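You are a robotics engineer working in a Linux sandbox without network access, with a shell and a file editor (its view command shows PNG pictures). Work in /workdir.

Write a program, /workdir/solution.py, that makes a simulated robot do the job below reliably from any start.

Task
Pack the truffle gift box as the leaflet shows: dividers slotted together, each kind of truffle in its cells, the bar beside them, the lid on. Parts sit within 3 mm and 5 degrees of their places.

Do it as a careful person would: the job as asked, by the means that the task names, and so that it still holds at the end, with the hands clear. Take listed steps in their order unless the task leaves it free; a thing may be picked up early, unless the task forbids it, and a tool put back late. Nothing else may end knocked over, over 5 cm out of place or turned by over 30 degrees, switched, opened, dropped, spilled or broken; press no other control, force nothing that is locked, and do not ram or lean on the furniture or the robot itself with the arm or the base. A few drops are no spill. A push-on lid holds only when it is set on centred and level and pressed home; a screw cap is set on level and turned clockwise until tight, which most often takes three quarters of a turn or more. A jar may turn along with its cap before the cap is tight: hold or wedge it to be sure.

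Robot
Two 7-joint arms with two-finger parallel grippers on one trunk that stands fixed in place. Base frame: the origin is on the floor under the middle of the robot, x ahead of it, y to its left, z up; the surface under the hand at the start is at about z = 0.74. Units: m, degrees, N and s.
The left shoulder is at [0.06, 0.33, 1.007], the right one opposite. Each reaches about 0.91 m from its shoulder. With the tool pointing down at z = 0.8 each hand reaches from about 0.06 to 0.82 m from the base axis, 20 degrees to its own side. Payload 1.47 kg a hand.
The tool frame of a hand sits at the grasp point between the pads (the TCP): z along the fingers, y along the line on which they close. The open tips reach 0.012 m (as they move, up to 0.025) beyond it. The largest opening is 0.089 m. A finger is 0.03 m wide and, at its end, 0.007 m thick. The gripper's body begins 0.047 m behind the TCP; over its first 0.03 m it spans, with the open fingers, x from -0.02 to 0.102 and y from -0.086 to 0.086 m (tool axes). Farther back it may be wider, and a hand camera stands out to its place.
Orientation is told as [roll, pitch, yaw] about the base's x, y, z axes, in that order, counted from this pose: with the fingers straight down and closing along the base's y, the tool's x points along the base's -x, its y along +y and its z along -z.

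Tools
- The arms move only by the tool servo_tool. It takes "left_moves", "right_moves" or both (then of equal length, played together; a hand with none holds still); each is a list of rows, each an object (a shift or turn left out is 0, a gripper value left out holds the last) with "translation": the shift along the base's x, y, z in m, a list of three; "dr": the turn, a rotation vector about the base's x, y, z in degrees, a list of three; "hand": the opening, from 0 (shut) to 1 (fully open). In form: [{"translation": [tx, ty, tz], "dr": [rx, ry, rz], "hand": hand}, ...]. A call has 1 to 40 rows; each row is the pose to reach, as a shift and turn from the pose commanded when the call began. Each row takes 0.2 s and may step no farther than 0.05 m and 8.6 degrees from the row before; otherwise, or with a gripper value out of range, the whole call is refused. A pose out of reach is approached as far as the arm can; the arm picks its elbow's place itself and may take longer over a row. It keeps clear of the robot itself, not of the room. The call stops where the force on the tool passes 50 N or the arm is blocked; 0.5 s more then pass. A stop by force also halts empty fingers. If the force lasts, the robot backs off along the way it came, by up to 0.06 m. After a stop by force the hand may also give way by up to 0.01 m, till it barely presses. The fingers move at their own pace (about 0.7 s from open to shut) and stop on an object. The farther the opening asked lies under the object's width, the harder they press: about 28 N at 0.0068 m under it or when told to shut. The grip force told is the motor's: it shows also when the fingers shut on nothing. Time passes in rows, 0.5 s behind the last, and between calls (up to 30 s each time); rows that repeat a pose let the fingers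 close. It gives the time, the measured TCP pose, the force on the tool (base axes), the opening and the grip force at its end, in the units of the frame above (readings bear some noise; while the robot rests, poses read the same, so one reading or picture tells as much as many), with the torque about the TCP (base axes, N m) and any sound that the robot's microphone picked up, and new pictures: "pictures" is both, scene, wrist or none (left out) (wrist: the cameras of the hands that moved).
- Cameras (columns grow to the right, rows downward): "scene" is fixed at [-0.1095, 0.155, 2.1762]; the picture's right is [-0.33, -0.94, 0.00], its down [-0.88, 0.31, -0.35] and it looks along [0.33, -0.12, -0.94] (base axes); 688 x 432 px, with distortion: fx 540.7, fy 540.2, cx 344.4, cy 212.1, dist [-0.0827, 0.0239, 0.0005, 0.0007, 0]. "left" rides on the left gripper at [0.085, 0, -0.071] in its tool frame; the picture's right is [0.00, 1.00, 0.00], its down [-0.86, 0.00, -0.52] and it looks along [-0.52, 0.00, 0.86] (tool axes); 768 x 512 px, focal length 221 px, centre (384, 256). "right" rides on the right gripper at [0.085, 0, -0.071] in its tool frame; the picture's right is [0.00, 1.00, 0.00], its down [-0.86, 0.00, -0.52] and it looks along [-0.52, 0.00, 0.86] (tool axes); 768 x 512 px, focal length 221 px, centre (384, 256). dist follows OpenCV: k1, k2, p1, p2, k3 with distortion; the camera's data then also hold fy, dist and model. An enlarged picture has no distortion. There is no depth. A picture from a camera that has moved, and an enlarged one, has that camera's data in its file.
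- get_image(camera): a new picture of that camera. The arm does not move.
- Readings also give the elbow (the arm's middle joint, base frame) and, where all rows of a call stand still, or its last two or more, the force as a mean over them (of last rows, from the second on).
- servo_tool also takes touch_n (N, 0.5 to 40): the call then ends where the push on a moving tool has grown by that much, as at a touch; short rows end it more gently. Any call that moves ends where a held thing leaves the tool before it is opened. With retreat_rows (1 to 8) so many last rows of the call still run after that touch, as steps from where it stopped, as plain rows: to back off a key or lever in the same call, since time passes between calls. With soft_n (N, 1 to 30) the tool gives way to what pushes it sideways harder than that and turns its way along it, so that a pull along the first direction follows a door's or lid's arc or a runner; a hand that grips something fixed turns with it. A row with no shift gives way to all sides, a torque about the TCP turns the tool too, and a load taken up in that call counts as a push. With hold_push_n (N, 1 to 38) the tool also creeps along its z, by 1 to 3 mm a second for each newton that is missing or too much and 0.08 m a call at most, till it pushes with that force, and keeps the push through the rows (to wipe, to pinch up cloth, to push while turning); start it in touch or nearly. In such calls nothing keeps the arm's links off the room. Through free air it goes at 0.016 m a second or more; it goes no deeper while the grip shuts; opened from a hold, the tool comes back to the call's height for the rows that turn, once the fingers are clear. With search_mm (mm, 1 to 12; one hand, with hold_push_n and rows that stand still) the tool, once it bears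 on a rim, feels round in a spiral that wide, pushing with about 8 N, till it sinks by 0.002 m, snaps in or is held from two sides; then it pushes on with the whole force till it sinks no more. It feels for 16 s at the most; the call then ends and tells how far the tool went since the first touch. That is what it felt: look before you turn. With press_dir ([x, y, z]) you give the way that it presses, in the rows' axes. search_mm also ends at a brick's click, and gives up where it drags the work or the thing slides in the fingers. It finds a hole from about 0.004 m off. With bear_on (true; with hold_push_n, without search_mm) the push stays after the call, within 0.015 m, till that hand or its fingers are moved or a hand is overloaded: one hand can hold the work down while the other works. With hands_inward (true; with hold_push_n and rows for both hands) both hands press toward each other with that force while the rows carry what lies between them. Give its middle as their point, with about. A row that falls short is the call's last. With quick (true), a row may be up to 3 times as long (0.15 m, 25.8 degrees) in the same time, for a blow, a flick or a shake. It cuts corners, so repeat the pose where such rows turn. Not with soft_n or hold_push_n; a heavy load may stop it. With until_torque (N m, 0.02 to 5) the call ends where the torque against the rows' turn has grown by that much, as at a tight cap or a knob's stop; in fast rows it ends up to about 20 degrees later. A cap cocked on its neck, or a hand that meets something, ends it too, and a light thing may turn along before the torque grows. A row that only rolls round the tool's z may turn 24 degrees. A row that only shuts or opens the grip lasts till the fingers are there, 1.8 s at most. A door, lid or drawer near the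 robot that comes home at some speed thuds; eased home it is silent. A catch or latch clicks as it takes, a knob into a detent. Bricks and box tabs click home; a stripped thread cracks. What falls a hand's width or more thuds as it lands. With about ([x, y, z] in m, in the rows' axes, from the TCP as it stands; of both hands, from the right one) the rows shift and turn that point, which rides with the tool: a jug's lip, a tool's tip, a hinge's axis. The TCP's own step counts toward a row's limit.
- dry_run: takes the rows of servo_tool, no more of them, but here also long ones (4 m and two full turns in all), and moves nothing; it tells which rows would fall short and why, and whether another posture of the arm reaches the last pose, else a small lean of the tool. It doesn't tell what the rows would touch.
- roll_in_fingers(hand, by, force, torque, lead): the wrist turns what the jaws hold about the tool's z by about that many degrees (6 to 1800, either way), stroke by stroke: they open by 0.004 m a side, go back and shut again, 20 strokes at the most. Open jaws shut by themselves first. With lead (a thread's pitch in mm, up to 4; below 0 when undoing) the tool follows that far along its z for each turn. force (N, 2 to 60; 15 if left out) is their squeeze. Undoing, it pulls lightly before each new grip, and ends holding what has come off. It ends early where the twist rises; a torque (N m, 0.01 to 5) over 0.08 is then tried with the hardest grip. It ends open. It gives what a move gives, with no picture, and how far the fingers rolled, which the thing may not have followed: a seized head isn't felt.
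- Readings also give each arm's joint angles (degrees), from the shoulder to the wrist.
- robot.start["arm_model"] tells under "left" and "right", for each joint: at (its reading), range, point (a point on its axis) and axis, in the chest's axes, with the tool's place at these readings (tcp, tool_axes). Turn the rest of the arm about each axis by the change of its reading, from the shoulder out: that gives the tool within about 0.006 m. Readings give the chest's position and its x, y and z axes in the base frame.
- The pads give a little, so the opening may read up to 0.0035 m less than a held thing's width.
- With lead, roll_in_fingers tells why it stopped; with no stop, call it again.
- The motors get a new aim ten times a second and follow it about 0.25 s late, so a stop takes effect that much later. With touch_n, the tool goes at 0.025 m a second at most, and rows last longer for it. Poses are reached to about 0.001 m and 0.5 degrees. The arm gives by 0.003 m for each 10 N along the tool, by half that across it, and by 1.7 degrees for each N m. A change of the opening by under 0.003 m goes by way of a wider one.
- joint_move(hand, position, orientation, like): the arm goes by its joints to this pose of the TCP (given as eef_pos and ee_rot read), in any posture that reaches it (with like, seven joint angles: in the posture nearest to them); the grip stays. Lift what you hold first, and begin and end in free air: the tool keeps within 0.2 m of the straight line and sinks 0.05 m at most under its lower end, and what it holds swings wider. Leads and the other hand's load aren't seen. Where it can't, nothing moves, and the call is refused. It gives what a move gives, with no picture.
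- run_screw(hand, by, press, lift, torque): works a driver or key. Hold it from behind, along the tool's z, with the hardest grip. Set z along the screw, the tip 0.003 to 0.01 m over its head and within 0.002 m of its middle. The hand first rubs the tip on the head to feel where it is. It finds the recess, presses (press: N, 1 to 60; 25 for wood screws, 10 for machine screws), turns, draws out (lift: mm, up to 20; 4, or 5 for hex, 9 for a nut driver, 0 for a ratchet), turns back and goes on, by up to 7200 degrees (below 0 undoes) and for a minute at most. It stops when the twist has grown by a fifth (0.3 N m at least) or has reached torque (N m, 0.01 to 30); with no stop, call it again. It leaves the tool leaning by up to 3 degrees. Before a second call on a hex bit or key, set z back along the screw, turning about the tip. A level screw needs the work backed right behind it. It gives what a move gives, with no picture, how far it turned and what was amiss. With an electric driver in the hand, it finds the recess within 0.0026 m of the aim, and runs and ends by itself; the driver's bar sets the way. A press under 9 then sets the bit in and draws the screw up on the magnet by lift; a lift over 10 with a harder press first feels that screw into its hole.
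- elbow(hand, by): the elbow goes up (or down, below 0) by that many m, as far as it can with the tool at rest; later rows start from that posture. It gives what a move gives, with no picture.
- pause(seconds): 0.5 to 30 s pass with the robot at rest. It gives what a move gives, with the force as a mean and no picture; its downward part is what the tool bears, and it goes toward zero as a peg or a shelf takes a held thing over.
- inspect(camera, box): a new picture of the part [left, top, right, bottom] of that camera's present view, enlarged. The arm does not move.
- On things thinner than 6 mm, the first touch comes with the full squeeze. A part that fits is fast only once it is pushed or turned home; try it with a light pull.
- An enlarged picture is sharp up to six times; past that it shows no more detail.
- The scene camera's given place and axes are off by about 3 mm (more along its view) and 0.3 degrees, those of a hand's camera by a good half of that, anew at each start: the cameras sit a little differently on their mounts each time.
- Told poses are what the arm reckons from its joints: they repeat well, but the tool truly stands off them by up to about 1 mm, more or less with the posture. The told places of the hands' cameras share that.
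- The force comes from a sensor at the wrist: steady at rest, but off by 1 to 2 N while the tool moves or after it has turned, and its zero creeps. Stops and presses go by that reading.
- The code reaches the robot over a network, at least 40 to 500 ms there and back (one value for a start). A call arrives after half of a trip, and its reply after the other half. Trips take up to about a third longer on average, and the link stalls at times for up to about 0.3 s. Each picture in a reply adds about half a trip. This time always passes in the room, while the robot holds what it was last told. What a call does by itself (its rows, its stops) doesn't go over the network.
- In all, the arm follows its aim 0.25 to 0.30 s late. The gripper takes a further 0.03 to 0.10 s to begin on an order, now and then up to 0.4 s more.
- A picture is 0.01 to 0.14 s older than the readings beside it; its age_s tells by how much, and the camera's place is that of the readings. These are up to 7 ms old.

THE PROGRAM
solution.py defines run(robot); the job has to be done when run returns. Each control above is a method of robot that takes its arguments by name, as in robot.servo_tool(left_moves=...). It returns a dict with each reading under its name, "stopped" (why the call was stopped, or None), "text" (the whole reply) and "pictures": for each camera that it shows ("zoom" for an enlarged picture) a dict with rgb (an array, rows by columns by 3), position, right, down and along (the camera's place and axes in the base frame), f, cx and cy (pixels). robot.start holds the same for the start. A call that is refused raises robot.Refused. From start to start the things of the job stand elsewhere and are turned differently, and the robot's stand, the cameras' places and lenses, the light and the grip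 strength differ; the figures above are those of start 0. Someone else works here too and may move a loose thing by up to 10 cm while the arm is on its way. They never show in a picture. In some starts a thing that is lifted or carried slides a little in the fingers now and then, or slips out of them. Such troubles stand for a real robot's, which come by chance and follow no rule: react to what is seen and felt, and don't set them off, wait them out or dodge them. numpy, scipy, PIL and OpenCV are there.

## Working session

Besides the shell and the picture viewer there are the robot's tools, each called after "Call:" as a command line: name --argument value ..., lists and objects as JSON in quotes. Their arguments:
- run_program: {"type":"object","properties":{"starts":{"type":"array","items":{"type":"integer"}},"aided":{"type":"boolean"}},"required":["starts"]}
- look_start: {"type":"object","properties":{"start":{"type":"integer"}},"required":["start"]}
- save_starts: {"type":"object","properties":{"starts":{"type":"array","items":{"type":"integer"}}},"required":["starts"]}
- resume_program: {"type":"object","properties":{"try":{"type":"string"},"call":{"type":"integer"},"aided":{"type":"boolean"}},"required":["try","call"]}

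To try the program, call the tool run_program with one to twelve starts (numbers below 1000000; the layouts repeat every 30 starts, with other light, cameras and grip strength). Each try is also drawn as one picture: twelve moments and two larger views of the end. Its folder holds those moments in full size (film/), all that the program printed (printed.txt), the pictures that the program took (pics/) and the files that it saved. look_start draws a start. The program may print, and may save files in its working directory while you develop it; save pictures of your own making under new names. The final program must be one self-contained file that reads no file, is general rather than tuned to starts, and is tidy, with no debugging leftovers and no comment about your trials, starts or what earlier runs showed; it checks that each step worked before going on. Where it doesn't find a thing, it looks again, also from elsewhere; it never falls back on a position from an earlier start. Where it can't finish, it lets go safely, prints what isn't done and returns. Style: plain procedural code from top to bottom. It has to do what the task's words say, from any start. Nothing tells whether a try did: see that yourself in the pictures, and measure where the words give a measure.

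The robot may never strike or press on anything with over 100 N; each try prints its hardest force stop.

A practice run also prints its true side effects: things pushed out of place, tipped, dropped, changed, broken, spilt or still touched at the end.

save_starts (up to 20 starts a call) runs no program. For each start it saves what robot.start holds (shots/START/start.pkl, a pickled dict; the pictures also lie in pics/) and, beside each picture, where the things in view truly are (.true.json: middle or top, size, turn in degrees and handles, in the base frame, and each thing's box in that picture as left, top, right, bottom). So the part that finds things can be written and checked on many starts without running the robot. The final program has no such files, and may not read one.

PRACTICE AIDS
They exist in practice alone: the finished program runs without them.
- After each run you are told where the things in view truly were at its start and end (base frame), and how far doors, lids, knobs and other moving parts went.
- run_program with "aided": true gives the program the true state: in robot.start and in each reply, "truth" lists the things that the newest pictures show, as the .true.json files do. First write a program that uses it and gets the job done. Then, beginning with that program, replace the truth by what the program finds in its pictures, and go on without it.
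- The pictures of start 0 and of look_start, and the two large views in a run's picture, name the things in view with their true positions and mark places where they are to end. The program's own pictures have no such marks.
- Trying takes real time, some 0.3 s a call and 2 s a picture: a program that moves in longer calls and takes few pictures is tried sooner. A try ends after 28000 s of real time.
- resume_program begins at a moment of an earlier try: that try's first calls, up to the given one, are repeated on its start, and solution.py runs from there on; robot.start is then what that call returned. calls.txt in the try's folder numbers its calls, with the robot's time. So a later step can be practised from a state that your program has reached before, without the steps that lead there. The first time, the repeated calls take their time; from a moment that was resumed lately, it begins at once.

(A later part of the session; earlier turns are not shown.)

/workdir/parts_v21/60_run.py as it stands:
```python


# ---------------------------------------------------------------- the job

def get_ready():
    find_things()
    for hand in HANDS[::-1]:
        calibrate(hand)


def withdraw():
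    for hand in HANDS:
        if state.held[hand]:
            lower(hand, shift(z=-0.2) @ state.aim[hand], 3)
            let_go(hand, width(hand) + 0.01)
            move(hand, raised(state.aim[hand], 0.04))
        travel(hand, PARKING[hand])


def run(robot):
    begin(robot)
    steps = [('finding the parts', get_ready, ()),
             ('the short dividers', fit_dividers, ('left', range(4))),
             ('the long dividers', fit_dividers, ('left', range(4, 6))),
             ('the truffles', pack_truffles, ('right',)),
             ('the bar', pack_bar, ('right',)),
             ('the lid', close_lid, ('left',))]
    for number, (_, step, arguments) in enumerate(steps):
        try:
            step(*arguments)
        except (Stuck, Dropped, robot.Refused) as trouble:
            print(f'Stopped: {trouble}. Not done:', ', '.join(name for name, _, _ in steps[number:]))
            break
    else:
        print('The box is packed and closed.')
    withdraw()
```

```bash
cd /workdir && cat parts/40_looking.py parts/45_handling.py parts/47_mending.py parts/50_job.py parts/52_dividers.py
```

```text
# ---------------------------------------------------------------- looking

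CUBE = corners_of([block(1000, 1000, 1000, HIDDEN)])
WIDE_SIDES = ([-0.08, 0.08, 0.33], [-0.08, -0.08, 0.33])
NEAR_SIDES = ([-0.07, -0.05, 0.24], [-0.03, 0.06, 0.22])
PARKING = {'left': tool_at((0.38, 0.47, 1.12), 270), 'right': tool_at((0.38, -0.42, 1.12), 270)}
SURVEY = {'left': [tool_at((0.55, 0.45, 1.15), 270), tool_at((0.52, 0.22, 1.15), 270)],
          'right': [tool_at((0.46, -0.22, 1.15), 340), tool_at((0.62, -0.22, 1.15), 340),
                    tool_at((0.52, 0.02, 1.15), 0)]}


def take_view(hand, window):
    picture = state.robot.inspect(camera=hand, box=[int(edge) for edge in window])['pictures']['zoom']
    return make_view(hand, picture, [gripper(h) for h in HANDS])


def snap(hand, points):
    """A picture enlarged to these points."""
    lens = state.lens[hand]
    size = np.array(lens.rgb.shape[1::-1])
    pixels = np.clip(project(lens, apply(inv(tool(hand)), points)), 0, size)
    low, high = pixels.min(0) - 6, pixels.max(0) + 6
    half = np.array([3, 2]) * int(np.clip(((high - low) / [6, 4]).max() + 1, 22, size[0] // 6))
    middle = np.clip((low + high) // 2, half, size - half)
    return take_view(hand, [*(middle - half), *(middle + half)])


def extent_of(item, margin=0.0):
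    corners = corners_of(item.blocks)
    return apply(item.frame, np.where(CUBE < 0, corners.min(0) - margin, corners.max(0) + margin))


def share_in_sight(hand, frame, points, things):
    """The share of the points that this hand's camera would see, clear of its fingers, from a tool pose."""
    eye = (frame @ state.lens[hand].camera)[:3, 3]
    x, y, z = ((points - eye) @ frame[:3, :3]).T
    depth, _ = cast(things, eye, points - eye)
    return np.mean((x < 0.28 * z) & (x > -0.68 * z) & (abs(y) < 1.1 * z) & (depth > 0.9))


def look_from(hand, points, offset, opening=None, avoid=(), yaws=None):
    """Brings the camera to about this offset from the points, and takes a picture of them."""
    middle, things, outline = points.mean(0), obstacles(hand), laden_outline(hand, opening)
    tall = [item for item in things if item.name in ('leaflet', 'hand')]
    mount = state.lens[hand].camera[:3, 3]
    homeward = unit((SHOULDER[hand] + [0.25, 0, 0] - middle) * [1, 1, 0]) + 0.5 * UP
    options = []
    if yaws is None:
        yaws = yaw_and_lean(state.aim[hand])[0] + np.arange(0, 360, 15)
    for back, pitch, yaw in itertools.product((0, 0.04, 0.08, 0.14, 0.2), (0, 15, 30, -15), yaws):
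        frame = tool_at(middle + offset + back * homeward, yaw, -pitch) @ shift(*-mount)
        if within_reach(hand, frame):
            cost = effort(hand, state.aim[hand], frame) + 2 * abs(pitch) + 1500 * back
            options.append((cost + 2500 * (1 - share_in_sight(hand, frame, points, tall)), frame))
    tried = 0
    for _, frame in sorted(options, key=lambda option: option[0]):
        if tried < 6 and clearance(frame, outline, things + list(avoid), TABLE + 0.045) > 0.02:
            tried += 1
            if travel(hand, frame, opening):
                return snap(hand, points)
    raise Stuck(f'the {hand} hand finds no place to look from')


def park(hand):
    if difference(state.aim[hand], PARKING[hand])[0] > 0.01 and not travel(hand, PARKING[hand]):
        raise Stuck(f'the {hand} hand finds no way back')


def survey(aside=0.0):
    """Pictures of the whole table from both hands."""
    views = []
    for hand in HANDS:
        park(OTHER[hand])
        for frame in SURVEY[hand]:
            if travel(hand, shift(aside, aside) @ frame):
                views.append(take_view(hand, [192, 20, 576, 276]))
    return views


def look_again(item, hand):
    """Seeks a thing that is not where it was: first near there, then on the whole table."""
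    around = item.frame[:3, 3] + CUBE * [0.15, 0.15, 0]
    covers = [other for other in state.things if other.name == 'leaflet' or other in state.held.values()]
    for aside in (None, 0, -0.06):
        views = [look_from(hand, around, side) for side in WIDE_SIDES] if aside is None else survey(aside)
        score, frame = search(views, item.marks, range(0, 360, 4), covers)
        if score > 0.6:
            item.frame = frame
            if fit(views, item) > 0.4:
                park(OTHER[hand])
                return
    raise Stuck(f'the {item.name} is nowhere to be seen')


def locate(item, hand):
    """Measures a thing on the table from two sides."""
    for _ in range(3):
        before = item.frame
        views = [look_from(hand, extent_of(item, 0.01), side) for side in NEAR_SIDES]
        if fit(views, item) > 0.6:
            return
        item.frame = before
        look_again(item, hand)
    raise Stuck(f'the {item.name} cannot be measured')


# ---------------------------------------------------------------- picking and placing

def backed(frame, distance):
    return frame @ shift(z=-distance)


def raised(frame, height):
    return shift(z=height) @ frame


def lower(hand, goal, force, beyond=0.0):
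    """Goes to the goal, or a little beyond, unless it touches first; returns how far it stayed short."""
    way = unit(goal[:3, 3] - state.aim[hand][:3, 3])
    move(hand, shift(*beyond * way) @ goal, step=0.004, touch_n=force)
    return float((goal[:3, 3] - tool(hand)[:3, 3]) @ way)


def take_hold(hand, item):
    item.grip, item.taken_at = inv(tool(hand)) @ item.frame, item.frame[:3, 3].copy()
    state.held[hand] = item


def let_go(hand, opening):
    state.held[hand] = None
    set_fingers(hand, opening)


def approach(hand, base, grips, opening, height=0.035, floor=TABLE):
    """Brings the hand over the best of these (cost, tool pose on a thing) that is free; returns it, or None."""
    outline, things, options = outline_of(hand, opening), obstacles(hand, but=[base]), []
    ranked = [(cost + effort(hand, state.aim[hand], base.frame @ grip), grip) for cost, grip in grips
              if all(within_reach(hand, backed(base.frame @ grip, back)) for back in (0, height))]
    for cost, grip in sorted(ranked, key=lambda option: option[0]):
        if sum(total < cost for total, _ in options) >= 12:
            break
        gaps = (clearance(backed(base.frame @ grip, back), outline, things, floor) for back in (0, 0.012, height))
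        gaps = list(itertools.takewhile(lambda gap: gap > 0.0005, gaps))
        if len(gaps) == 3:
            options.append((cost + 40000 * max(0, 0.005 - min(gaps)), grip))
    for _, grip in sorted(options, key=lambda option: option[0])[:12]:
        if travel(hand, backed(base.frame @ grip, height), opening, then=[base.frame @ grip]):
            return grip
    return None


def grasp(hand, goal, thickness, beyond=0.0):
    """Goes in to a grip and shuts the fingers; True if they hold something about this thick, else it backs off."""
    opening = width(hand)
    move(hand, backed(goal, 0.02))
    if lower(hand, goal, 5, beyond) < 0.002 and 0.5 * thickness < set_fingers(hand, 0) < thickness + 0.003:
        return True
    set_fingers(hand, opening)
    move(hand, backed(goal, 0.035))
    return False


def still_there(hand, item):
    """A last look from over the grip; True if the thing has hardly moved."""
    before = item.frame
    if fit([snap(hand, extent_of(item, 0.01))], item, reach=0.004) < 0.55:
        item.frame = before
        locate(item, hand)
        return False
    distance, angle = difference(before, item.frame)
    return distance < 0.005 and angle < 3


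def pick(hand, base, grips, thickness):
    """Shuts the fingers by one of these (cost, grip) on a thing that stands on the table; True if they hold."""
    for _ in range(4):
        grip = approach(hand, base, grips, thickness + FINGER_ROOM)
        if grip is None:
            return False
        if still_there(hand, base):
            return grasp(hand, base.frame @ grip, thickness)
    return False


def seat_for(hand, seats, grip):
    """Of these seats in the box, the one that this grip can serve with the least turning, or None."""
    outline, things, usable = outline_of(hand, 0.03), named('leaflet') + named('wall'), []
    for seat in seats:
        goal = state.box.frame @ seat @ grip
        if all(within_reach(hand, raised(goal, z)) for z in (0, 0.05)) and clearance(goal, outline, things, 0) > 0.005:
            usable.append((effort(hand, state.aim[hand], goal), seat))
    return min(usable, key=lambda option: option[0])[1] if usable else None


def clear_of_box(hand, seat, grip, opening):
    """The seat, raised until the fingers have room to open there."""
    outline = outline_of(hand, opening)
    return next(raised(seat, z) for z in np.arange(0, 0.2, 0.0005)
                if clearance(state.box.frame @ raised(seat, z) @ grip, outline, [state.box]) > 0.0008)


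def watch_box(hand):
    """Sets the idle hand's camera where it sees the box from the side, out of the working hand's way."""
    if state.watching != hand:
        offset = np.array([-0.16, 0.24 if hand == 'left' else -0.24, 0.19])
        points = apply(state.box.frame, corners_of([block(123, 81, (0, 60), HIDDEN)]))
        look_from(hand, points, offset, 0.004, [thing('room', state.box.frame, [block(185, 140, (0, 400), HIDDEN)])])
        state.watching = hand


def box_views(hand, points):
    """Pictures from the working and the watching hand, with the box measured in them; None if it has moved."""
    hands = [hand] + [state.watching] * (state.watching == OTHER[hand])
    views, before = [snap(h, points) for h in hands], state.box.frame
    if fit(views, state.box) > 0.5:
        return views
    state.box.frame = before
    look_again(state.box, hand)
    return None


def line_up(hand, item, hover, spread):
    """Carries the held thing to just over a seat in the box and measures both there; returns the seat."""
    for _ in range(6):
        watch_box(OTHER[hand])
        seat = seat_for(hand, item.seats, inv(item.grip))
        if seat is None or not travel(hand, state.box.frame @ seat @ hover @ inv(item.grip)):
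            raise Stuck(f'there is no way to the box with the {item.name}')
        views = box_views(hand, np.vstack([extent_of(state.box), extent_of(item, 0.01)]))
        if views and fit(views, item, spread) > 0.5:
            fit(views[:1], item, spread * [1, 1, 0, 0, 0, 1], reach=0.004)
            take_hold(hand, item)
            distance, angle = difference(item.frame, state.box.frame @ seat @ hover)
            if distance < 0.005 and angle < 2:
                return seat
    raise Stuck(f'the {item.name} cannot be lined up with the box')


def is_home(views, item, seat, spread):
    """Whether these pictures show the thing on its seat."""
    item.frame = state.box.frame @ seat
    if not views or fit(views, item, spread) < 0.5:
        return False
    distance, angle = difference(item.frame, state.box.frame @ seat)
    return distance < 0.0025 and angle < 4


def joins_box(hand, item, seat, spread):
    """Looks at a thing that was let go in the box; if it is home, it counts as a part of the box from now on."""
    if not is_home(box_views(hand, extent_of(state.box)), item, seat, spread):
        return False
    forget(item)
    state.box.blocks += moved_blocks(seat, item.blocks)
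    return True


# ---------------------------------------------------------------- cuboids: dividers and bar

def thickness_of(item, side=0):
    """What lies between the fingers when they come from above (side 0) or from one of the other long sides."""
    return item.blocks[0][5] if side % 2 else 2 * item.blocks[0][3]


def depth_of(item, side):
    return min(item.depth, thickness_of(item, side + 1) / 2)


def side_grip(item, side, along, yaw, roll=0, pitch=0):
    """A grip on a long side; a rolled hand turns the thing square as it shuts."""
    depth = depth_of(item, side)
    face = shift(z=item.blocks[0][5] / 2) @ turn('x', 90 * side) @ shift(along, 0, thickness_of(item, side + 1) / 2)
    leaning = shift(z=-depth / 2) @ turn('x', roll) @ turn('y', pitch)
    return face @ leaning @ tool_at((0, 0, tip_depth(0.01) - depth / 2), yaw)


def top_grips(hand, item, rolls=range(-36, 37, 2), pitches=(0,)):
    """The grips, with their costs, by which this hand can set the thing into the box."""
    return [(60 * abs(roll) + 150 * abs(pitch) + 15000 * abs(along), side_grip(item, 0, along, yaw, roll, pitch))
            for (along, yaw), pitch in itertools.product(item.holds, pitches)
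            if seat_for(hand, item.seats, side_grip(item, 0, along, yaw, 0, pitch)) is not None for roll in rolls]


def passing_grips(hand, item, side, rolls=(0,)):
    """Any grips on this side; cheaper where they leave the other hand room for a grip on the top."""
    wanted = np.array([grip[0, 3] for _, grip in top_grips(OTHER[hand], item, [0])])
    end = item.blocks[0][1] - 0.008
    return [(1500 + 60 * abs(roll) + 3000 * abs(along) + 1500 * (abs(wanted - along) < 0.048).all(),
             side_grip(item, side, along, yaw, roll))
            for along, yaw, roll in itertools.product(np.linspace(-end, end, 15), (0, 180), rolls)]


def hold_square(hand, item):
    """Takes hold of a cuboid, which the pads have turned square and brought to their middle."""
    grip = inv(tool(hand)) @ item.frame
    normal = max((sign * grip[:3, k] for k in (1, 2) for sign in (-1, 1)), key=lambda axis: axis[1])
    squaring = Rotation.from_rotvec(unit(np.cross(normal, [0, 1, 0])) * np.arccos(min(1, normal[1]))).as_matrix()
    grip = shift(z=0.02) @ pose(squaring) @ shift(z=-0.02) @ grip
    item.frame = tool(hand) @ shift(y=-apply(grip, corners_of(item.blocks))[:, 1].mean()) @ grip
    take_hold(hand, item)


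def meetings(giver, item, grips, opening):
    """Poses in the air where the other hand can take the held thing by one of these grips, best first."""
    taker, held, options = OTHER[giver], inv(item.grip), []
    outlines = {giver: outline_of(giver), taker: outline_of(taker, opening)}
    fingers = [thing('fingers', held, gripper_blocks(width(giver) + FINGER_ROOM))]
    things = [other for other in state.things if other is not item]
    for cost, grip in grips:
        if abs(held[:3, 2] @ grip[:3, 2]) > 0.5 or clearance(grip, outlines[taker], fingers, -1) < 0.008:
            continue
        holds = {giver: held, taker: grip}
        leftward, up = unit(holds['right'][:3, 2] - holds['left'][:3, 2]), -unit(held[:3, 2] + grip[:3, 2])
        for back, yaw in itertools.product((0.03, 0.09), range(-45, 46, 15)):
            place = shift(state.box.frame[0, 3] - back, np.clip(state.box.frame[1, 3], -0.1, 0.1), TABLE + 0.12)
            frame = place @ turn('z', yaw) @ pose([np.cross(leftward, up), leftward, up])
            tools = {hand: frame @ holds[hand] for hand in HANDS}
            if all(within_reach(h, tools[h]) and clearance(tools[h], outlines[h], things) > 0.02 for h in HANDS):
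                twisted = sum(max(0, abs(wrist_angle(hand, tools[hand]) - 180) - 120) for hand in HANDS)
                options.append((cost + 4 * abs(yaw) + 10 * twisted + 500 * back, frame, grip))
    return sorted(options, key=lambda option: option[0])


def hand_over(giver, item, side, grips):
    """Passes the held thing to the other hand, by one of these grips on this side; True if that hand has it."""
    taker, thickness = OTHER[giver], thickness_of(item, side)
    for _, frame, grip in meetings(giver, item, grips, thickness + FINGER_ROOM)[:6]:
        park(taker)
        if not (travel(giver, frame @ inv(item.grip))
                and travel(taker, backed(frame @ grip, 0.05), thickness + FINGER_ROOM, then=[frame @ grip])):
            continue
        views = [snap(hand, extent_of(item, 0.01)) for hand in (taker, giver)]
        if fit(views, item, SPREAD * [3, 2, 2, 4, 2, 2], reach=0.006) > 0.4:
            take_hold(giver, item)
        state.held[giver] = None
        if grasp(taker, tool(giver) @ item.grip @ grip, thickness, min(0.004, item.depth - depth_of(item, side))):
            hold_square(taker, item)
            set_fingers(giver, width(giver) + FINGER_ROOM)
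            move(giver, backed(state.aim[giver], 0.07))
            return True
        state.held[giver] = item
    return False


# ---------------------------------------------------------------- picking up what has fallen

def find_fallen(hand, item):
    """Seeks a thing round where it was lost, then on the whole table, and measures it; returns the hand for it."""
    forget(item)
    around = np.append(item.frame[:2, 3], TABLE) + CUBE * [0.17, 0.17, 0]
    for aside in (None, 0, -0.06):
        park(OTHER[hand])
        views = [look_from(hand, around, side) for side in WIDE_SIDES] if aside is None else survey(aside)
        if fit_colour(views, item) > 0.25:
            hand = hand_for(item.frame[:3, 3], hand)
            park(OTHER[hand])
            across = unit(np.cross(UP, item.frame[:3, 0]))
            views = [look_from(hand, extent_of(item, 0.015), 0.19 * UP + step * across) for step in (-0.11, 0, 0.11)]
            if fit_colour(views, item) > 0.6:
                state.things.append(item)
                if item.name != 'lid':
                    turn_right_way(views, item)
                return hand
    raise Stuck(f'a fallen {item.name} is nowhere to be seen')


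def pick_cuboid(hand, item):
    """Picks up a cuboid however it lies, and passes it on till it is held by its top; returns that hand, or None."""
    for side in sorted(range(4), key=lambda side: (item.frame @ side_grip(item, side, 0, 0))[2, 2])[:2]:
        thickness, beyond = thickness_of(item, side), min(0.004, item.depth - depth_of(item, side))
        final = top_grips(hand, item) if side == 0 else []
        grips = final + passing_grips(hand, item, side, (-3, 0, 3) if beyond else range(-36, 37, 6))
        grip = approach(hand, item, grips, thickness + FINGER_ROOM)
        if grip is not None:
            break
    if grip is None or not grasp(hand, item.frame @ grip, thickness, beyond):
        return None
    hold_square(hand, item)
    move(hand, raised(state.aim[hand], 0.035), step=0.008)
    if any(grip is other for _, other in final):
        return hand
    for _ in range(4):
        if hand_over(hand, item, 0, top_grips(OTHER[hand], item, [0])):
            return OTHER[hand]
        if not any(hand_over(hand, item, side, passing_grips(OTHER[hand], item, side)) for side in range(4)):
            break
        hand = OTHER[hand]
    raise Stuck(f'a fallen {item.name} cannot be turned upright')


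def put_in(hand, item, pick_up, pick_again, insert):
    """Picks a part up and sets it in, and does so anew from wherever it falls or comes to sit wrong."""
    for attempt in range(8):
        try:
            if attempt:
                hand = find_fallen(hand, item)
            holder = pick_again(hand, item) if attempt else pick_up(hand, item)
            if holder and insert(holder, item):
                return
        except Dropped:
            print(f'The {item.name} slipped out of the fingers.')
    raise Stuck(f'the {item.name} cannot be brought to its place')


# ---------------------------------------------------------------- getting ready

# The wrist's angle, and the camera's place from the box.
CALIBRATION_VIEWS = ((300, [-0.03, -0.05, 0.27]), (210, [-0.02, 0.05, 0.3]), (120, [-0.06, -0.03, 0.24]),
                     (45, [0.02, 0.0, 0.3]), (90, [-0.06, 0.06, 0.21]))


def begin(robot):
    state.robot, state.reply, state.things = robot, robot.start, []
    state.aim = {hand: tool(hand) for hand in HANDS}
    state.held, state.watching = dict.fromkeys(HANDS), None
    state.packed, state.flat_spots, state.false_spots = [], [], []
    state.mount = {hand: np.eye(4) for hand in HANDS}
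    state.lens = {hand: make_view(hand, robot.start['pictures'][hand], []) for hand in HANDS}
    for hand in HANDS:
        state.lens[hand].camera = inv(tool(hand)) @ state.lens[hand].camera


def find_things(views):
    """Makes a model of the table from these pictures; True if every large thing shows well in them."""
    state.white = {hand: white_of([view for view in views if view.hand == hand]) for hand in HANDS}
    worst, foot = search(views, LEAFLET_MARKS, [0])
    things = [thing('leaflet', foot @ turn('y', LEAFLET_LEAN), LEAFLET),
              thing('wall', foot @ shift(WALL_BEHIND_LEAFLET - 0.01), WALL)]
    for name, blocks, pattern in (('box', BOX, BOX_MARKS), ('rack', RACK + racked(range(6)), rack_marks(range(6))),
                                  ('lid', LID, LID_MARKS), ('bar', BAR, BAR_MARKS)):
        score, frame = search(views, pattern, range(0, 360, 4), things)
        things.append(thing(name, frame, blocks, marks=pattern))
        setattr(state, name, things[-1])
        worst = min(worst, score)
    state.things = things if worst > 0.4 else []
    return worst > 0.4


def calibrate(hand):
    """Finds how the camera sits on this hand, from pictures of the box with the hand turned all ways."""
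    park(OTHER[hand])
    for _ in range(3):
        before, views = state.box.frame, []
        for wrist, offset in CALIBRATION_VIEWS:
            yaws = bearing(hand, before[:3, 3]) + wrist + np.array([-20, 0, 20])
            views.append(look_from(hand, extent_of(state.box, 0.01), offset, yaws=yaws))
        if fit(views, state.box, mount_spread=ROUGH_MOUNT) > 0.7:
            return
        state.box.frame, state.mount[hand] = before, np.eye(4)
        look_again(state.box, hand)
    raise Stuck(f'the {hand} camera cannot be calibrated on the box')


def measure_wall(hand):
    """Finds the dark line where the table meets the wall, to the left of the leaflet."""
    wall = named('wall')[0]
    grid = 0.001 * np.moveaxis(np.mgrid[-10:45, 230:470:4, 0:1], 0, -1)[:, :, 0]
    view = look_from(hand, apply(wall.frame, grid[::18, ::59].reshape(-1, 3)), [-0.13, 0, 0.27])
    brightness = tints(sample(view.rgb, project(view, apply(wall.frame, grid))))[..., 2]
    profile = np.percentile(brightness - brightness[-1], 75, axis=1)
    if profile.min() < -0.1:
        wall.frame = wall.frame @ shift(grid[profile.argmin(), 0, 0])


def get_ready():
    for hand in HANDS:
        move(hand, shift(z=1.15 - state.aim[hand][2, 3]) @ state.aim[hand], step=0.04, opening=0.01)
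    for hand in HANDS:
        take_posture(hand, PARKING[hand])
    for aside in (0, 0.06, -0.06):
        views = survey(aside)
        if find_things(views):
            break
    else:
        raise Stuck('the parts are not all to be seen')
    seek_truffles(views)
    calibrate('right')
    calibrate('left')
    measure_wall('left')


# ---------------------------------------------------------------- dividers

NUDGES = ((0, 0), (0, 0), (0.0008, 0), (-0.0008, 0), (0, 0.0012), (0, -0.0012), (0.0016, 0), (-0.0016, 0))


def make_divider(index):
    """A short divider fits either way round; a long one is held between two crossings, with its near end in view."""
    if index < 4:
        blocks, holds = SHORT, [(0, 0), (0, 180)]
        seats = [shift(SHORT_PLACES[index], 0, FLOOR) @ turn('z', yaw) for yaw in (90, -90)]
        notches = [(x, 0, DIVIDER_HEIGHT - z) for x in LONG_PLACES for z in (0.001, 0.003, 0.005)]
    else:
        blocks, holds = LONG, [(-0.0265, 0), (0.0195, 180)]
        seats = [shift(LONG_MIDDLE, LONG_PLACES[index - 4], FLOOR)]
        notches = [(x - LONG_MIDDLE, 0, z) for x in SHORT_PLACES for z in (0.002, 0.004, 0.006)]
    return thing('divider', state.rack.frame @ rack_slot(index), blocks,
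                 index=index, colour=GOLD, depth=0.01, holds=holds, seats=seats, signs=np.array(notches))


def pick_divider(hand, divider):
    rack, slot, rest = state.rack, rack_slot(divider.index), range(divider.index + 1, 6)
    outline = outline_of(hand, thickness_of(divider) + FINGER_ROOM)
    beside = [thing('rack', inv(slot), RACK + racked(rest))]
    grips = [(cost, slot @ grip) for cost, grip in top_grips(hand, divider) if clearance(grip, outline, beside, -1) > 0]
    rack.blocks, rack.marks = RACK + racked([divider.index, *rest]), rack_marks([divider.index, *rest])
    held = pick(hand, rack, grips, thickness_of(divider))
    rack.blocks, rack.marks, divider.frame = RACK + racked(rest), rack_marks(rest), rack.frame @ slot
    if not held:
        return None
    state.things.append(divider)
    hold_square(hand, divider)
    move(hand, backed(state.aim[hand], 0.03), step=0.006)
    return hand


def insert_divider(hand, divider):
    """Feels the divider into its guides and presses it down; True if it is seen to be home."""
    hover = shift(-0.016 * np.sign(divider.grip[0, 0]), 0.014, 0.036)
    for nudge in NUDGES:
        seat = line_up(hand, divider, hover, SPREAD * [3, 0.4, 2, 0.7, 3, 0.4])
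        goal = state.box.frame @ seat @ shift(*nudge) @ inv(divider.grip)
        play(hand, path(hand, state.aim[hand], raised(goal, 0.03), 0.006) + [raised(goal, 0.026)] * 2)
        if lower(hand, goal, 3) < 0.0203 and lower(hand, raised(goal, -0.004), 8) < 0.006:
            let_go(hand, thickness_of(divider) + FINGER_ROOM)
            move(hand, raised(goal, 0.04))
            return joins_box(hand, divider, seat, SPREAD * [0.3, 1, 2, 2, 3, 1])
        move(hand, raised(goal, 0.036), step=0.006)
    raise Stuck('a divider does not go in')


def fit_dividers(indices):
    for index in indices:
        if state.watching != 'right':
            park('right')
            locate(state.rack, 'left')
            watch_box('right')
        put_in('left', make_divider(index), pick_divider, pick_cuboid, insert_divider)
```

```bash
cd /workdir && cat parts/54_truffles.py parts/56_bar_lid.py parts/60_run.py drv/dev.py drv/e8.py tools/dev.py
```

```text
# ---------------------------------------------------------------- truffles

TRUFFLE_OPENING = 0.040
TRUFFLE_SIDES = ([-0.08, -0.04, 0.15], [0.01, 0.08, 0.15])
ANY_TILT, UPRIGHT = 3.0, 0.01


def named(name):
    return [item for item in state.things if item.name == name]


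def cell_frame(row, column):
    return shift(COLUMNS[column], ROWS[row], FLOOR - CUP_FOOT[1])


def over_box(place):
    return (abs(apply(inv(state.box.frame), place)[:2]) < [0.123, 0.081]).all()


def seek_truffles(views):
    """Adds the likeliest spots in these views until twelve truffles are accounted for."""
    known = [item.frame[:3, 3] for item in named('truffle')]
    known += [(state.box.frame @ cell_frame(*cell))[:3, 3] for cell in state.packed]
    spots = truffle_spots(views, named('leaflet') + named('lid') + named('rack') + named('bar'))
    if spots:
        heap = np.median(known or [place for _, place, _ in spots[:8]], 0)
        spots = [spot for spot in spots if all(norm((spot[1] - place)[:2]) > 0.024 for place in known + state.false_spots)]
        spots.sort(key=lambda spot: -spot[0] * np.exp(-(norm(spot[1] - heap) / 0.45) ** 2))
        state.things += [thing('truffle', shift(*place), TRUFFLE, kind=kind, confirmed=False)
                         for _, place, kind in spots[:12 - len(known)]]


def seek_missing(hand, truffle):
    """Forgets a truffle that is not where it was thought to be, and looks round that place."""
    state.things.remove(truffle)
    around = np.append(truffle.frame[:2, 3], TABLE) + CUBE * [0.13, 0.13, 0]
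    seek_truffles([look_from(hand, around, side) for side in WIDE_SIDES])


def update_truffle(truffle, views, spread):
    """Fits the truffle to the views; True if there is one."""
    score, frame, kind = fit_truffle(views, truffle.frame[:3, 3], spread, named('leaflet'))
    if score < 0.2 or not 0.011 < frame[2, 3] - TABLE < 0.075:
        return False
    leaning = tilt_of(frame[:3, 2]) > (55 if over_box(frame[:3, 3]) else 15)
    truffle.frame, truffle.kind, truffle.confirmed = frame if leaning else shift(*frame[:3, 3]), kind, True
    return True


def truffle_grips(truffle):
    """Grips on the ball: by the finger tips along its axis, or else such that it can be stood up."""
    tip, grips = tip_depth(0.031), []
    to_truffle = pose(truffle.frame[:3, :3].T)
    for yaw in range(0, 360, 15):
        if tilt_of(truffle.frame[:3, 2]) < 30:
            grips += [(100000 * high, tool_at((0, 0, tip + high), yaw)) for high in (0.0015, 0.0035, 0.0055)]
        for pitch, high in itertools.product(range(-45, 46, 15), (-0.002, 0.002, 0.005)):
            aside = 0.008 * np.sin(np.radians(pitch))
            grip = to_truffle @ tool_at((0, 0, 0), yaw, pitch) @ shift(aside, 0, -tip - high)
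            grips.append((800 + 8 * tilt_of(-grip[:3, 2]) + 600 * grip[2, 1] ** 2 + 30000 * high, grip))
    return grips


def close_on_truffle(hand, truffle, goal):
    """Goes down to the goal and holds the truffle lightly; True if it is held."""
    move(hand, backed(goal, 0.018))
    if lower(hand, goal, 4) < 0.003:
        set_fingers(hand, 0.028)
        if reading(hand, 'grip_force') < 8:
            set_fingers(hand, 0.024)
        if width(hand) > 0.025 and reading(hand, 'grip_force') > 5:
            take_hold(hand, truffle)
            move(hand, raised(state.aim[hand], 0.025), step=0.008)
            return True
    set_fingers(hand, TRUFFLE_OPENING)
    move(hand, backed(goal, 0.04))
    return False


def pick_truffle(hand, truffle, views):
    """Takes a truffle that was measured in these views; False if it has moved or is not held."""
    grip = approach(hand, truffle, truffle_grips(truffle), TRUFFLE_OPENING, 0.04)
    if grip is None:
        raise Stuck(f'a {KINDS[truffle.kind]} truffle cannot be got at')
    place, last = truffle.frame[:3, 3], snap(hand, extent_of(truffle, 0.012))
    score, frame, _ = fit_truffle([last], place, [0.003, 0.0002, ANY_TILT], named('leaflet'))
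    if score < 0.15 or norm(frame[:3, 3] - place) > 0.004:
        return False
    _, frame, _ = fit_truffle([last] + views, place, [0.002, 0.002, ANY_TILT], named('leaflet'))
    truffle.frame = pose(truffle.frame[:3, :3], frame[:3, 3])
    stood = truffle.frame
    if not close_on_truffle(hand, truffle, truffle.frame @ grip):
        return False
    if tilt_of(stood[:3, 2]) < 1 and not over_box(stood[:3, 3]):
        state.flat_spots.append(stood[:3, 3])
    return True


def stand_up(hand, truffle):
    """Puts the held truffle down as upright as the hand can lean, where another has stood."""
    grip, options = inv(truffle.grip), []
    spots = [(0, spot) for spot in state.flat_spots] + [(600, truffle.frame[:3, 3] - 0.025 * UP)]
    for (cost, spot), yaw, lean in itertools.product(spots, range(0, 360, 30), range(0, 51, 10)):
        plain = tool_at((0, 0, 0), yaw)[:3, :3] @ truffle.grip[:3, :3]
        tilt = lean_to(plain[:, 2])
        if lean < tilt_of(plain[:, 2]) + 10:
            axes = Rotation.from_rotvec(-unit(tilt) * min(norm(tilt), np.radians(lean))).as_matrix() @ plain
            frame = pose(axes, spot + UP * (CUP_FOOT[1] - (SKIN @ axes[2]).min()))
            if all(norm((item.frame[:3, 3] - spot)[:2]) > 0.045 for item in named('truffle') if item is not truffle):
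                options.append((cost + 20 * tilt_of(axes[:, 2]) + 1500 * norm(spot[:2] - [0.48, -0.25]), frame @ grip))
    goal = approach(hand, thing('spot', np.eye(4), []), options, TRUFFLE_OPENING, 0.03, TABLE + 0.005)
    if goal is None:
        raise Stuck('there is no room to stand a truffle up')
    move(hand, raised(goal, 0.01), step=0.006)
    lower(hand, goal, 2.5, beyond=0.003)
    let_go(hand, TRUFFLE_OPENING)
    move(hand, backed(state.aim[hand], 0.04), step=0.008)
    truffle.frame = shift(*truffle.frame[:3, 3])


def next_truffle(kind):
    """The loose truffle to deal with: one astray in the box, the most upright of this kind, or a doubtful one."""
    loose = ([item for item in named('truffle') if over_box(item.frame[:3, 3])]
             or [item for item in named('truffle') if item.kind == kind]
             or [item for item in named('truffle') if not item.confirmed])
    return min(loose, key=lambda item: tilt_of(item.frame[:3, 2])) if loose else None


def fetch_truffle(hand, kind):
    """Picks up a truffle of this kind, upright in the fingers."""
    for _ in range(20):
        truffle = next_truffle(kind)
        if truffle is None:
            state.things = [item for item in state.things if item.name != 'truffle']
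            seek_truffles(survey())
            continue
        views = [look_from(hand, extent_of(truffle, 0.014), side, TRUFFLE_OPENING) for side in TRUFFLE_SIDES]
        if not update_truffle(truffle, views, [0.005, 0.004, ANY_TILT]):
            state.false_spots += [truffle.frame[:3, 3]] * (not truffle.confirmed)
            seek_missing(hand, truffle)
            continue
        wanted = truffle.kind == kind and (state.flat_spots or truffle is next_truffle(kind))
        if (wanted or over_box(truffle.frame[:3, 3])) and pick_truffle(hand, truffle, views):
            if wanted and tilt_of(-truffle.grip[:3, 2]) < 7:
                return truffle
            stand_up(hand, truffle)
    raise Stuck(f'no {KINDS[kind]} truffle can be picked up')


def set_in_cell(hand, truffle, cell):
    """Lowers the held truffle into its cell as far as the fingers can open there, and lets it go."""
    box, grip, outline = state.box, inv(truffle.grip), outline_of(hand, 0.036)
    seats = [cell_frame(*cell) @ turn('z', yaw - yaw_and_lean(grip)[0]) for yaw in range(0, 360, 90)]
    seats = [next(raised(seat, z) for z in np.arange(0.0005, 0.05, 0.0005)
                  if clearance(box.frame @ raised(seat, z) @ grip, outline, [box]) > 0.0008) for seat in seats]
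    lowest = [seat for seat in seats if seat[2, 3] < min(other[2, 3] for other in seats) + 0.001]
    for _ in range(4):
        seat = seat_for(hand, seats if seat_for(hand, lowest, grip) is None else lowest, grip)
        if seat is None or not travel(hand, raised(box.frame @ seat @ grip, 0.038)):
            raise Stuck('there is no way to a cell')
        before = box.frame
        if box_views(hand, extent_of(box)) and difference(before, box.frame)[0] < 0.005:
            goal = box.frame @ seat @ grip
            move(hand, raised(goal, 0.026))
            lower(hand, goal, 4)
            let_go(hand, 0.036)
            move(hand, raised(goal, 0.03))
            return
    raise Stuck('the box cannot be measured')


def look_into(hand, cell):
    """Looks into a cell from above; returns the truffle in it and how far it is off the middle, or None twice."""
    for _ in range(3):
        before = state.box.frame
        view = look_from(hand, (before @ cell_frame(*cell))[:3, 3] + CUBE * [0.055, 0.055, 0.017], [0, 0, 0.14])
        if fit([view], state.box, reach=0.004) > 0.5:
            break
        state.box.frame = before
        locate(state.box, hand)
    else:
        raise Stuck('the box cannot be measured')
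    middle = (state.box.frame @ cell_frame(*cell))[:3, 3]
    due = [item for item in named('truffle') if norm((item.frame[:3, 3] - middle)[:2]) < 0.024]
    found = thing('truffle', shift(*middle), TRUFFLE)
    if update_truffle(found, [view], [0.004, 0.0003, ANY_TILT]) and norm(found.frame[:3, 3] - middle) < 0.024:
        state.things = [item for item in state.things if item not in due] + [found]
        if tilt_of(found.frame[:3, 2]) < 1:
            update_truffle(found, [view], [0.002, 0.0003, UPRIGHT])
        return found, norm((found.frame[:3, 3] - middle)[:2])
    for item in due:
        seek_missing(hand, item)
    return None, None


def fill_cell(hand, cell):
    """Sees to it that the right truffle stands in the middle of this cell; True if it did so already."""
    kind, limit = PATTERN[cell[0]][cell[1]], 0.0018
    blocks = moved_blocks(cell_frame(*cell), [block(13, 13, (-17, 14), HIDDEN)])
    if cell in state.packed:
        state.packed.remove(cell)
        state.box.blocks.remove(blocks[0])
        state.things.append(thing('truffle', state.box.frame @ cell_frame(*cell), TRUFFLE, kind=kind, confirmed=True))
        limit = 0.0024
    for attempt in range(8):
        truffle, offset = look_into(hand, cell)
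        if truffle and truffle.kind == kind and tilt_of(truffle.frame[:3, 2]) < 1 and offset < limit:
            state.things.remove(truffle)
            state.box.blocks += blocks
            state.packed.append(cell)
            return attempt == 0
        limit = min(0.0025, limit + 0.0003 * (truffle is not None))
        try:
            set_in_cell(hand, fetch_truffle(hand, kind), cell)
        except Dropped as dropped:
            seek_missing(hand, dropped.args[0])
    raise Stuck(f'a cell cannot be filled with its {KINDS[kind]} truffle')


def pack_truffles(hand):
    """Fills the cells kind by kind, and goes over them until all are found right."""
    cells = [(row, PATTERN[row].index(kind)) for kind in KINDS for row in range(3)]
    park(OTHER[hand])
    for _ in range(4):
        if all([fill_cell(hand, cell) for cell in cells]):
            return
    raise Stuck('the truffles do not stay in their cells')


# ---------------------------------------------------------------- the bar

def pick_bar(hand, bar):
    park(OTHER[hand])
    locate(bar, hand)
    if not pick(hand, bar, top_grips(hand, bar, range(-28, 29, 4), (0, -8, 8)), thickness_of(bar)):
        return None
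    hold_square(hand, bar)
    move(hand, backed(state.aim[hand], 0.03), step=0.008)
    return hand


def insert_bar(hand, bar):
    seat = line_up(hand, bar, shift(z=0.042), SPREAD * [2, 0.4, 2, 2, 3, 0.5])
    goal = state.box.frame @ clear_of_box(hand, seat, inv(bar.grip), 0.026) @ inv(bar.grip)
    move(hand, raised(goal, 0.03))
    lower(hand, goal, 5)
    let_go(hand, 0.026)
    move(hand, raised(goal, 0.04))
    return joins_box(hand, bar, seat, SPREAD * [3, 3, 1, 2, 1, 3])


def pack_bar():
    bar = state.bar
    bar.colour, bar.depth = ORANGE, 0.007
    bar.holds = list(itertools.product((0, 0.015, -0.015, 0.03, -0.03, 0.042, -0.042), (0, 180)))
    bar.seats = [shift(BAR_PLACE, 0, FLOOR) @ turn('z', yaw) for yaw in (90, -90)]
    bar.signs = np.array([(x, y, 0.027) for x in np.arange(-0.04, 0.04, 0.001) for y in (-0.002, 0.002)])
    put_in('right', bar, pick_bar, pick_cuboid, insert_bar)


# ---------------------------------------------------------------- the lid

BOW_WIDTH = 0.036


def bow_grips(hand, lid):
    grips = [tool_at((0, 0, 0.0415 + tip_depth(0.03)), yaw) for yaw in range(0, 360, 90)]
    return [(0, grip) for grip in grips if seat_for(hand, lid.seats, grip) is not None]


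def lift_lid(hand, lid):
    take_hold(hand, lid)
    move(hand, raised(state.aim[hand], 0.04), step=0.008)
    return hand


def pick_lid(hand, lid):
    park(OTHER[hand])
    locate(lid, hand)
    return lift_lid(hand, lid) if pick(hand, lid, bow_grips(hand, lid), BOW_WIDTH) else None


def pick_fallen_lid(hand, lid):
    grip = approach(hand, lid, bow_grips(hand, lid), BOW_WIDTH + FINGER_ROOM)
    if grip is None:
        return None
    fit([snap(hand, extent_of(lid, 0.01))], lid, SPREAD * 2, reach=0.006)
    return lift_lid(hand, lid) if grasp(hand, lid.frame @ grip, BOW_WIDTH) else None


def set_lid_on(hand, lid):
    """Sets the lid on level and presses it home; True if it is seen to be there."""
    for _ in range(4):
        seat = line_up(hand, lid, shift(z=0.04), SPREAD * [2, 2, 2, 3, 3, 3])
        goal = state.box.frame @ seat @ inv(lid.grip)
        move(hand, raised(goal, 0.034))
        if lower(hand, goal, 6) < 0.003:
            lower(hand, raised(goal, -0.008), 15)
            let_go(hand, BOW_WIDTH + FINGER_ROOM)
            move(hand, raised(goal, 0.05))
            return is_home([snap(h, extent_of(lid, 0.01)) for h in (hand, OTHER[hand])], lid, seat, SPREAD * 2)
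        move(hand, raised(goal, 0.04), step=0.006)
    raise Stuck('the lid does not go on')


def close_lid():
    lid = state.lid
    lid.colour, lid.seats = PURPLE, [shift(z=FLOOR) @ turn('z', yaw) for yaw in (0, 180)]
    put_in('left', lid, pick_lid, pick_fallen_lid, set_lid_on)


# ---------------------------------------------------------------- the job

def withdraw(hand):
    """Sets down what the hand still holds, and takes the hand out of the way."""
    try:
        if state.held[hand]:
            lower(hand, shift(z=TABLE - state.aim[hand][2, 3]) @ state.aim[hand], 3)
            let_go(hand, width(hand) + FINGER_ROOM)
            move(hand, backed(state.aim[hand], 0.04))
        travel(hand, PARKING[hand])
    except Dropped:
        withdraw(hand)


def run(robot):
    begin(robot)
    steps = [('finding the parts', get_ready, ()),
             ('the short dividers', fit_dividers, [range(4)]),
             ('the long dividers', fit_dividers, [range(4, 6)]),
             ('the truffles', pack_truffles, ()),
             ('the bar', pack_bar, ()),
             ('the lid', close_lid, ())]
    for number, (_, step, arguments) in enumerate(steps):
        try:
            step(*arguments)
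        except (Stuck, robot.Refused) as trouble:
            print(f'Stopped: {trouble}. Not done:', ', '.join(name for name, _, _ in steps[number:]))
            break
    else:
        print('The box is packed and closed.')
    for hand in HANDS:
        withdraw(hand)


import pickle, time, copy, traceback, sys
np.set_printoptions(suppress=True, linewidth=160, precision=4)
LOG = []
NOTES = open('notes.txt', 'w', buffering=1)
def note(*a):
    print('%4d %6.1f' % (state.robot.n, state.reply['time']), *a, file=NOTES)
def alarm(*a):
    note('!!', *a); print(state.robot.n, *a)
def mm(f):
    return 'None' if f is None else '(%.1f %.1f %.1f | %.1f %.1f %.1f)' % (*(f[:3, 3] * 1000), *Rotation.from_matrix(f[:3, :3]).as_rotvec(degrees=True))
def plain(ns): return {k: copy.deepcopy(v) for k, v in vars(ns).items() if k not in ('marks', 'shares', 'rgb', 'hands')}
_take_view = take_view
def take_view(hand, window):
    v = _take_view(hand, window)
    v.index = len(LOG)
    LOG.append(dict(view=plain(v), rgb=cv2.imencode('.jpg', v.rgb.astype(np.uint8), [1, 95])[1], hands=[plain(h) for h in v.hands], things=[plain(t) for t in state.things], white=copy.deepcopy(getattr(state, 'white', None)), time=state.reply['time'], call=state.robot.n, truth=state.robot.last.get('truth')))
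    return v
_fit = fit
def fit(views, item, *a, **k):
    f0 = item.frame
    q = _fit(views, item, *a, **k)
    note('  fit', item.name, [v.index for v in views], '%.2f' % q, mm(inv(f0) @ item.frame))
    for v in views:
        LOG[v.index].setdefault('fits', []).append((plain(item), v.camera.copy(), [plain(t) for t in state.things if t is not item]))
    return q
_search = search
def search(views, *a, **k):
    q, f = _search(views, *a, **k)
    note('  search', [v.index for v in views], '%.2f' % q, mm(f))
    return q, f
_fit_truffle = fit_truffle
def fit_truffle(views, guess, *a, **k):
    q, f, kind = _fit_truffle(views, guess, *a, **k)
    note('  truffle', [v.index for v in views], KINDS[kind], '%.2f' % q, np.round(f[:3, 3] * 1000, 1), np.round((f[:3, 3] - guess) * 1000, 1), 'tilt %.0f' % tilt_of(f[:3, 2]))
    for v in views: LOG[v.index].setdefault('truffles', []).append(f)
    return q, f, kind
class Counter:
    def __init__(self, robot, n=0): self.__dict__.update(r=robot, n=n, last={})
    def __getattr__(self, name):
        a = getattr(self.r, name)
        if not callable(a) or name == 'Refused': return a
        def call(*x, **k):
            self.n += 1; out = a(*x, **k); self.last = out
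            if name == 'dry_run' and 'every row is in reach' not in out['text']: note('  dry:', out['text'][:170])
            if name == 'servo_tool' and out['stopped']:
                (note if 'as was asked' in out['stopped'] else alarm)('  STOP', out['stopped'][:60])
            if name == 'servo_tool':
                for key in out:
                    if 'sound' in key and out[key]: note('  sound', out[key])
            return out
        return call
def describe(x):
    if isinstance(x, np.ndarray) and x.shape == (4, 4): return mm(x)
    if isinstance(x, SimpleNamespace): return getattr(x, 'name', 'view')
    if isinstance(x, tuple): return '(' + ','.join(describe(y) for y in x) + ')'
    if isinstance(x, float): return '%.4f' % x
    return str(x)[:20] if not isinstance(x, list) else '[%d]' % len(x)
def traced(name, save=False, loud=False):
    if name not in globals(): return
    inner = globals()[name]
    def outer(*a, **k):
        (alarm if loud else note)('>', name, *[describe(x) for x in a], *(['j', np.round(reading(a[0], 'joint angles')).astype(int).tolist()] if save and a and a[0] in HANDS else []))
        if save: save_state()
        return inner(*a, **k)
    globals()[name] = outer
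def resulted(name):
    if name not in globals(): return
    inner = globals()[name]
    def outer(*a, **k):
        out = inner(*a, **k)
        note('   ', name, '->', describe(out), *(['F', reading(a[0], 'wrist_force'), 'w', width(a[0]), reading(a[0], 'grip_force')] if name in ('lower', 'set_fingers') else []))
        return out
    globals()[name] = outer
def save_state():
    keep = {k: v for k, v in vars(state).items() if k not in ('robot', 'lens', 'reply')}
    keep['lens'] = {h: SimpleNamespace(**{**vars(v), 'rgb': np.zeros((512, 768, 0))}) for h, v in state.lens.items()}
    keep['reply'] = {k: v for k, v in state.reply.items() if k != 'pictures'}
    pickle.dump(keep, open('state_%d.pkl' % state.robot.n, 'wb'))
def resume(robot, run, call):
    import glob
    vars(state).update(pickle.load(open(glob.glob(f'/workdir/runs/{run}*/state_{call}.pkl')[0], 'rb')))
    state.robot = Counter(robot, call)
for _n in ('pick_divider', 'fill_cell', 'pack_bar', 'close_lid', 'calibrate', 'withdraw', 'pack_truffles'): traced(_n, save=True)
for _n in ('stand_up', 'seek_missing', 'look_again'): traced(_n, loud=True)
for _n in ('take_posture', 'locate', 'set_in_cell', 'insert_divider', 'survey'): traced(_n)
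for _n in ('lower', 'set_fingers', 'offset_in_box', 'look_into', 'approach'): resulted(_n)
_init = Dropped.__init__
def _dropped(self, item): alarm('DROPPED', item.name, mm(item.frame)); _init(self, item)
Dropped.__init__ = _dropped
Dropped.__str__ = lambda self: 'dropped'
def guarded(job):
    try:
        job()
    except Exception:
        traceback.print_exc(file=NOTES); print(traceback.format_exc()[-400:])
    finally:
        pickle.dump(LOG, open('log.pkl', 'wb'))
_run = run
def run(robot):
    guarded(lambda: _run(Counter(robot)))
def job(robot):
    resume(robot, '019_start4', 62)
    watch_box('right')
    d = pick_divider('left', 0)
    hand='left'
    seat = line_up(hand, d, divider_seats(0), shift(0, 0.014, 0.036), HELD_DIVIDER)
    goal = state.box.frame @ seat @ inv(d.grip)
    for z in (0.026,0.023,0.021,0.019,0.017,0.014,0.011,0.008,0.004,0):
        move(hand, raised(goal, z), step=0.004)
        note(z, mm(inv(raised(goal,z))@tool(hand)), reading(hand,'wrist_force'), reading(hand,'ft_torque'))
        if z in (0.023,0.019,0.011,0):
            for h in HANDS: v=snap(h, apply(d.frame, CUBE*[0.012,0.012,0.012]+[0.071*np.sign(d.grip[0,0]),0,0.005]) if h==hand else extent_of(d,0.01))
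def run(robot): guarded(lambda: job(robot))
import sys,pickle,glob,json,time
sys.path.insert(0,'/workdir/tools')
for f in sorted(glob.glob('/workdir/parts/*.py')): exec(compile(open(f).read(),f,'exec'))
from montage import montage
np.set_printoptions(suppress=True,linewidth=170,precision=4)
def survey_log(s): return pickle.load(open([p for r in ('009','010','011') for p in glob.glob(f'/workdir/runs/{r}_start{s}/log.pkl')][0],'rb'))
def truth_of(s):
    out={}
    for c in ('scene','left','right'):
        for t in json.load(open(f'/workdir/shots/{s}/pics/000_{c}.true.json'))['things']: out[(t['name'],tuple(t['centre']))]=t
    return list(out.values())
def dev_views(L):
    state.mount={'left':np.eye(4),'right':np.eye(4)}; V=[]
    for p in L:
        state.reply=p['state']
        V.append(make_view(p['hand'],p,[thing('hand',tool(h),gripper_blocks(float(reading(h,'width')))) for h in ('left','right')])); V[-1].p=p
    state.white={h:white_of([v for v in V[:5] if v.hand==h]) for h in ('left','right')}
    return V
def desc(f): return '%.3f %.3f %4.0f'%(f[0,3],f[1,3],heading(f[:3,0]))
COARSE=pickle.load(open('/workdir/view/coarse.pkl','rb'))
def draw(view,item,reach=0.001,im=None):
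    if im is None: im=np.ascontiguousarray(np.clip(view.rgb,0,255).astype(np.uint8)[:,:,::-1])
    others=[t for t in state.things if t is not item]
    P,px,*_=visible_edges(view,item,others,reach)
    Q,N,_=find_edges(view,item,others,reach)
    for u in px: cv2.circle(im,tuple(np.round(u*16).astype(int)),16,(0,0,255),-1,cv2.LINE_AA,4)
    if len(Q):
        e=(apply(inv(view.camera)@item.frame,Q)*N).sum(1)
        for u,r in zip(project(view,apply(item.frame,Q)),e): cv2.circle(im,tuple(np.round(u*16).astype(int)),18,(0,255,0) if abs(r)<0.0005 else (255,255,0),-1,cv2.LINE_AA,4)
    return im
def draw_truffle(view,frame):
    im=np.ascontiguousarray(np.clip(view.rgb,0,255).astype(np.uint8)[:,:,::-1])
    P=apply(frame,SKIN); front=((view.camera[:3,3]-P)*(SKIN_NORMALS@frame[:3,:3].T)).sum(1)>0
    for u,p in zip(project(view,P[front]),PAPER[front]): cv2.circle(im,tuple(np.round(u).astype(int)),2,(0,255,255) if p else (255,0,0),-1)
    return im
def scene(s):
    L=survey_log(s); c=COARSE[s]
    box=thing('box',c['box'],BOX); lid=thing('lid',c['lid'],LID); rack=thing('rack',c['rack'],rack_blocks(range(6))); bar=thing('bar',c['bar'],BAR)
    state.things=[thing('leaflet',c['leaf'],LEAFLET),box,lid,rack,bar]
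    return L,dev_views(L)
def load_state(run,call):
    vars(state).update(pickle.load(open(glob.glob(f'/workdir/runs/{run}*/state_{call}.pkl')[0],'rb')))
def mm(f):
    return 'None' if f is None else '(%.1f %.1f %.1f | %.1f %.1f %.1f)' % (*(f[:3, 3] * 1000), *Rotation.from_matrix(f[:3, :3]).as_rotvec(degrees=True))
```

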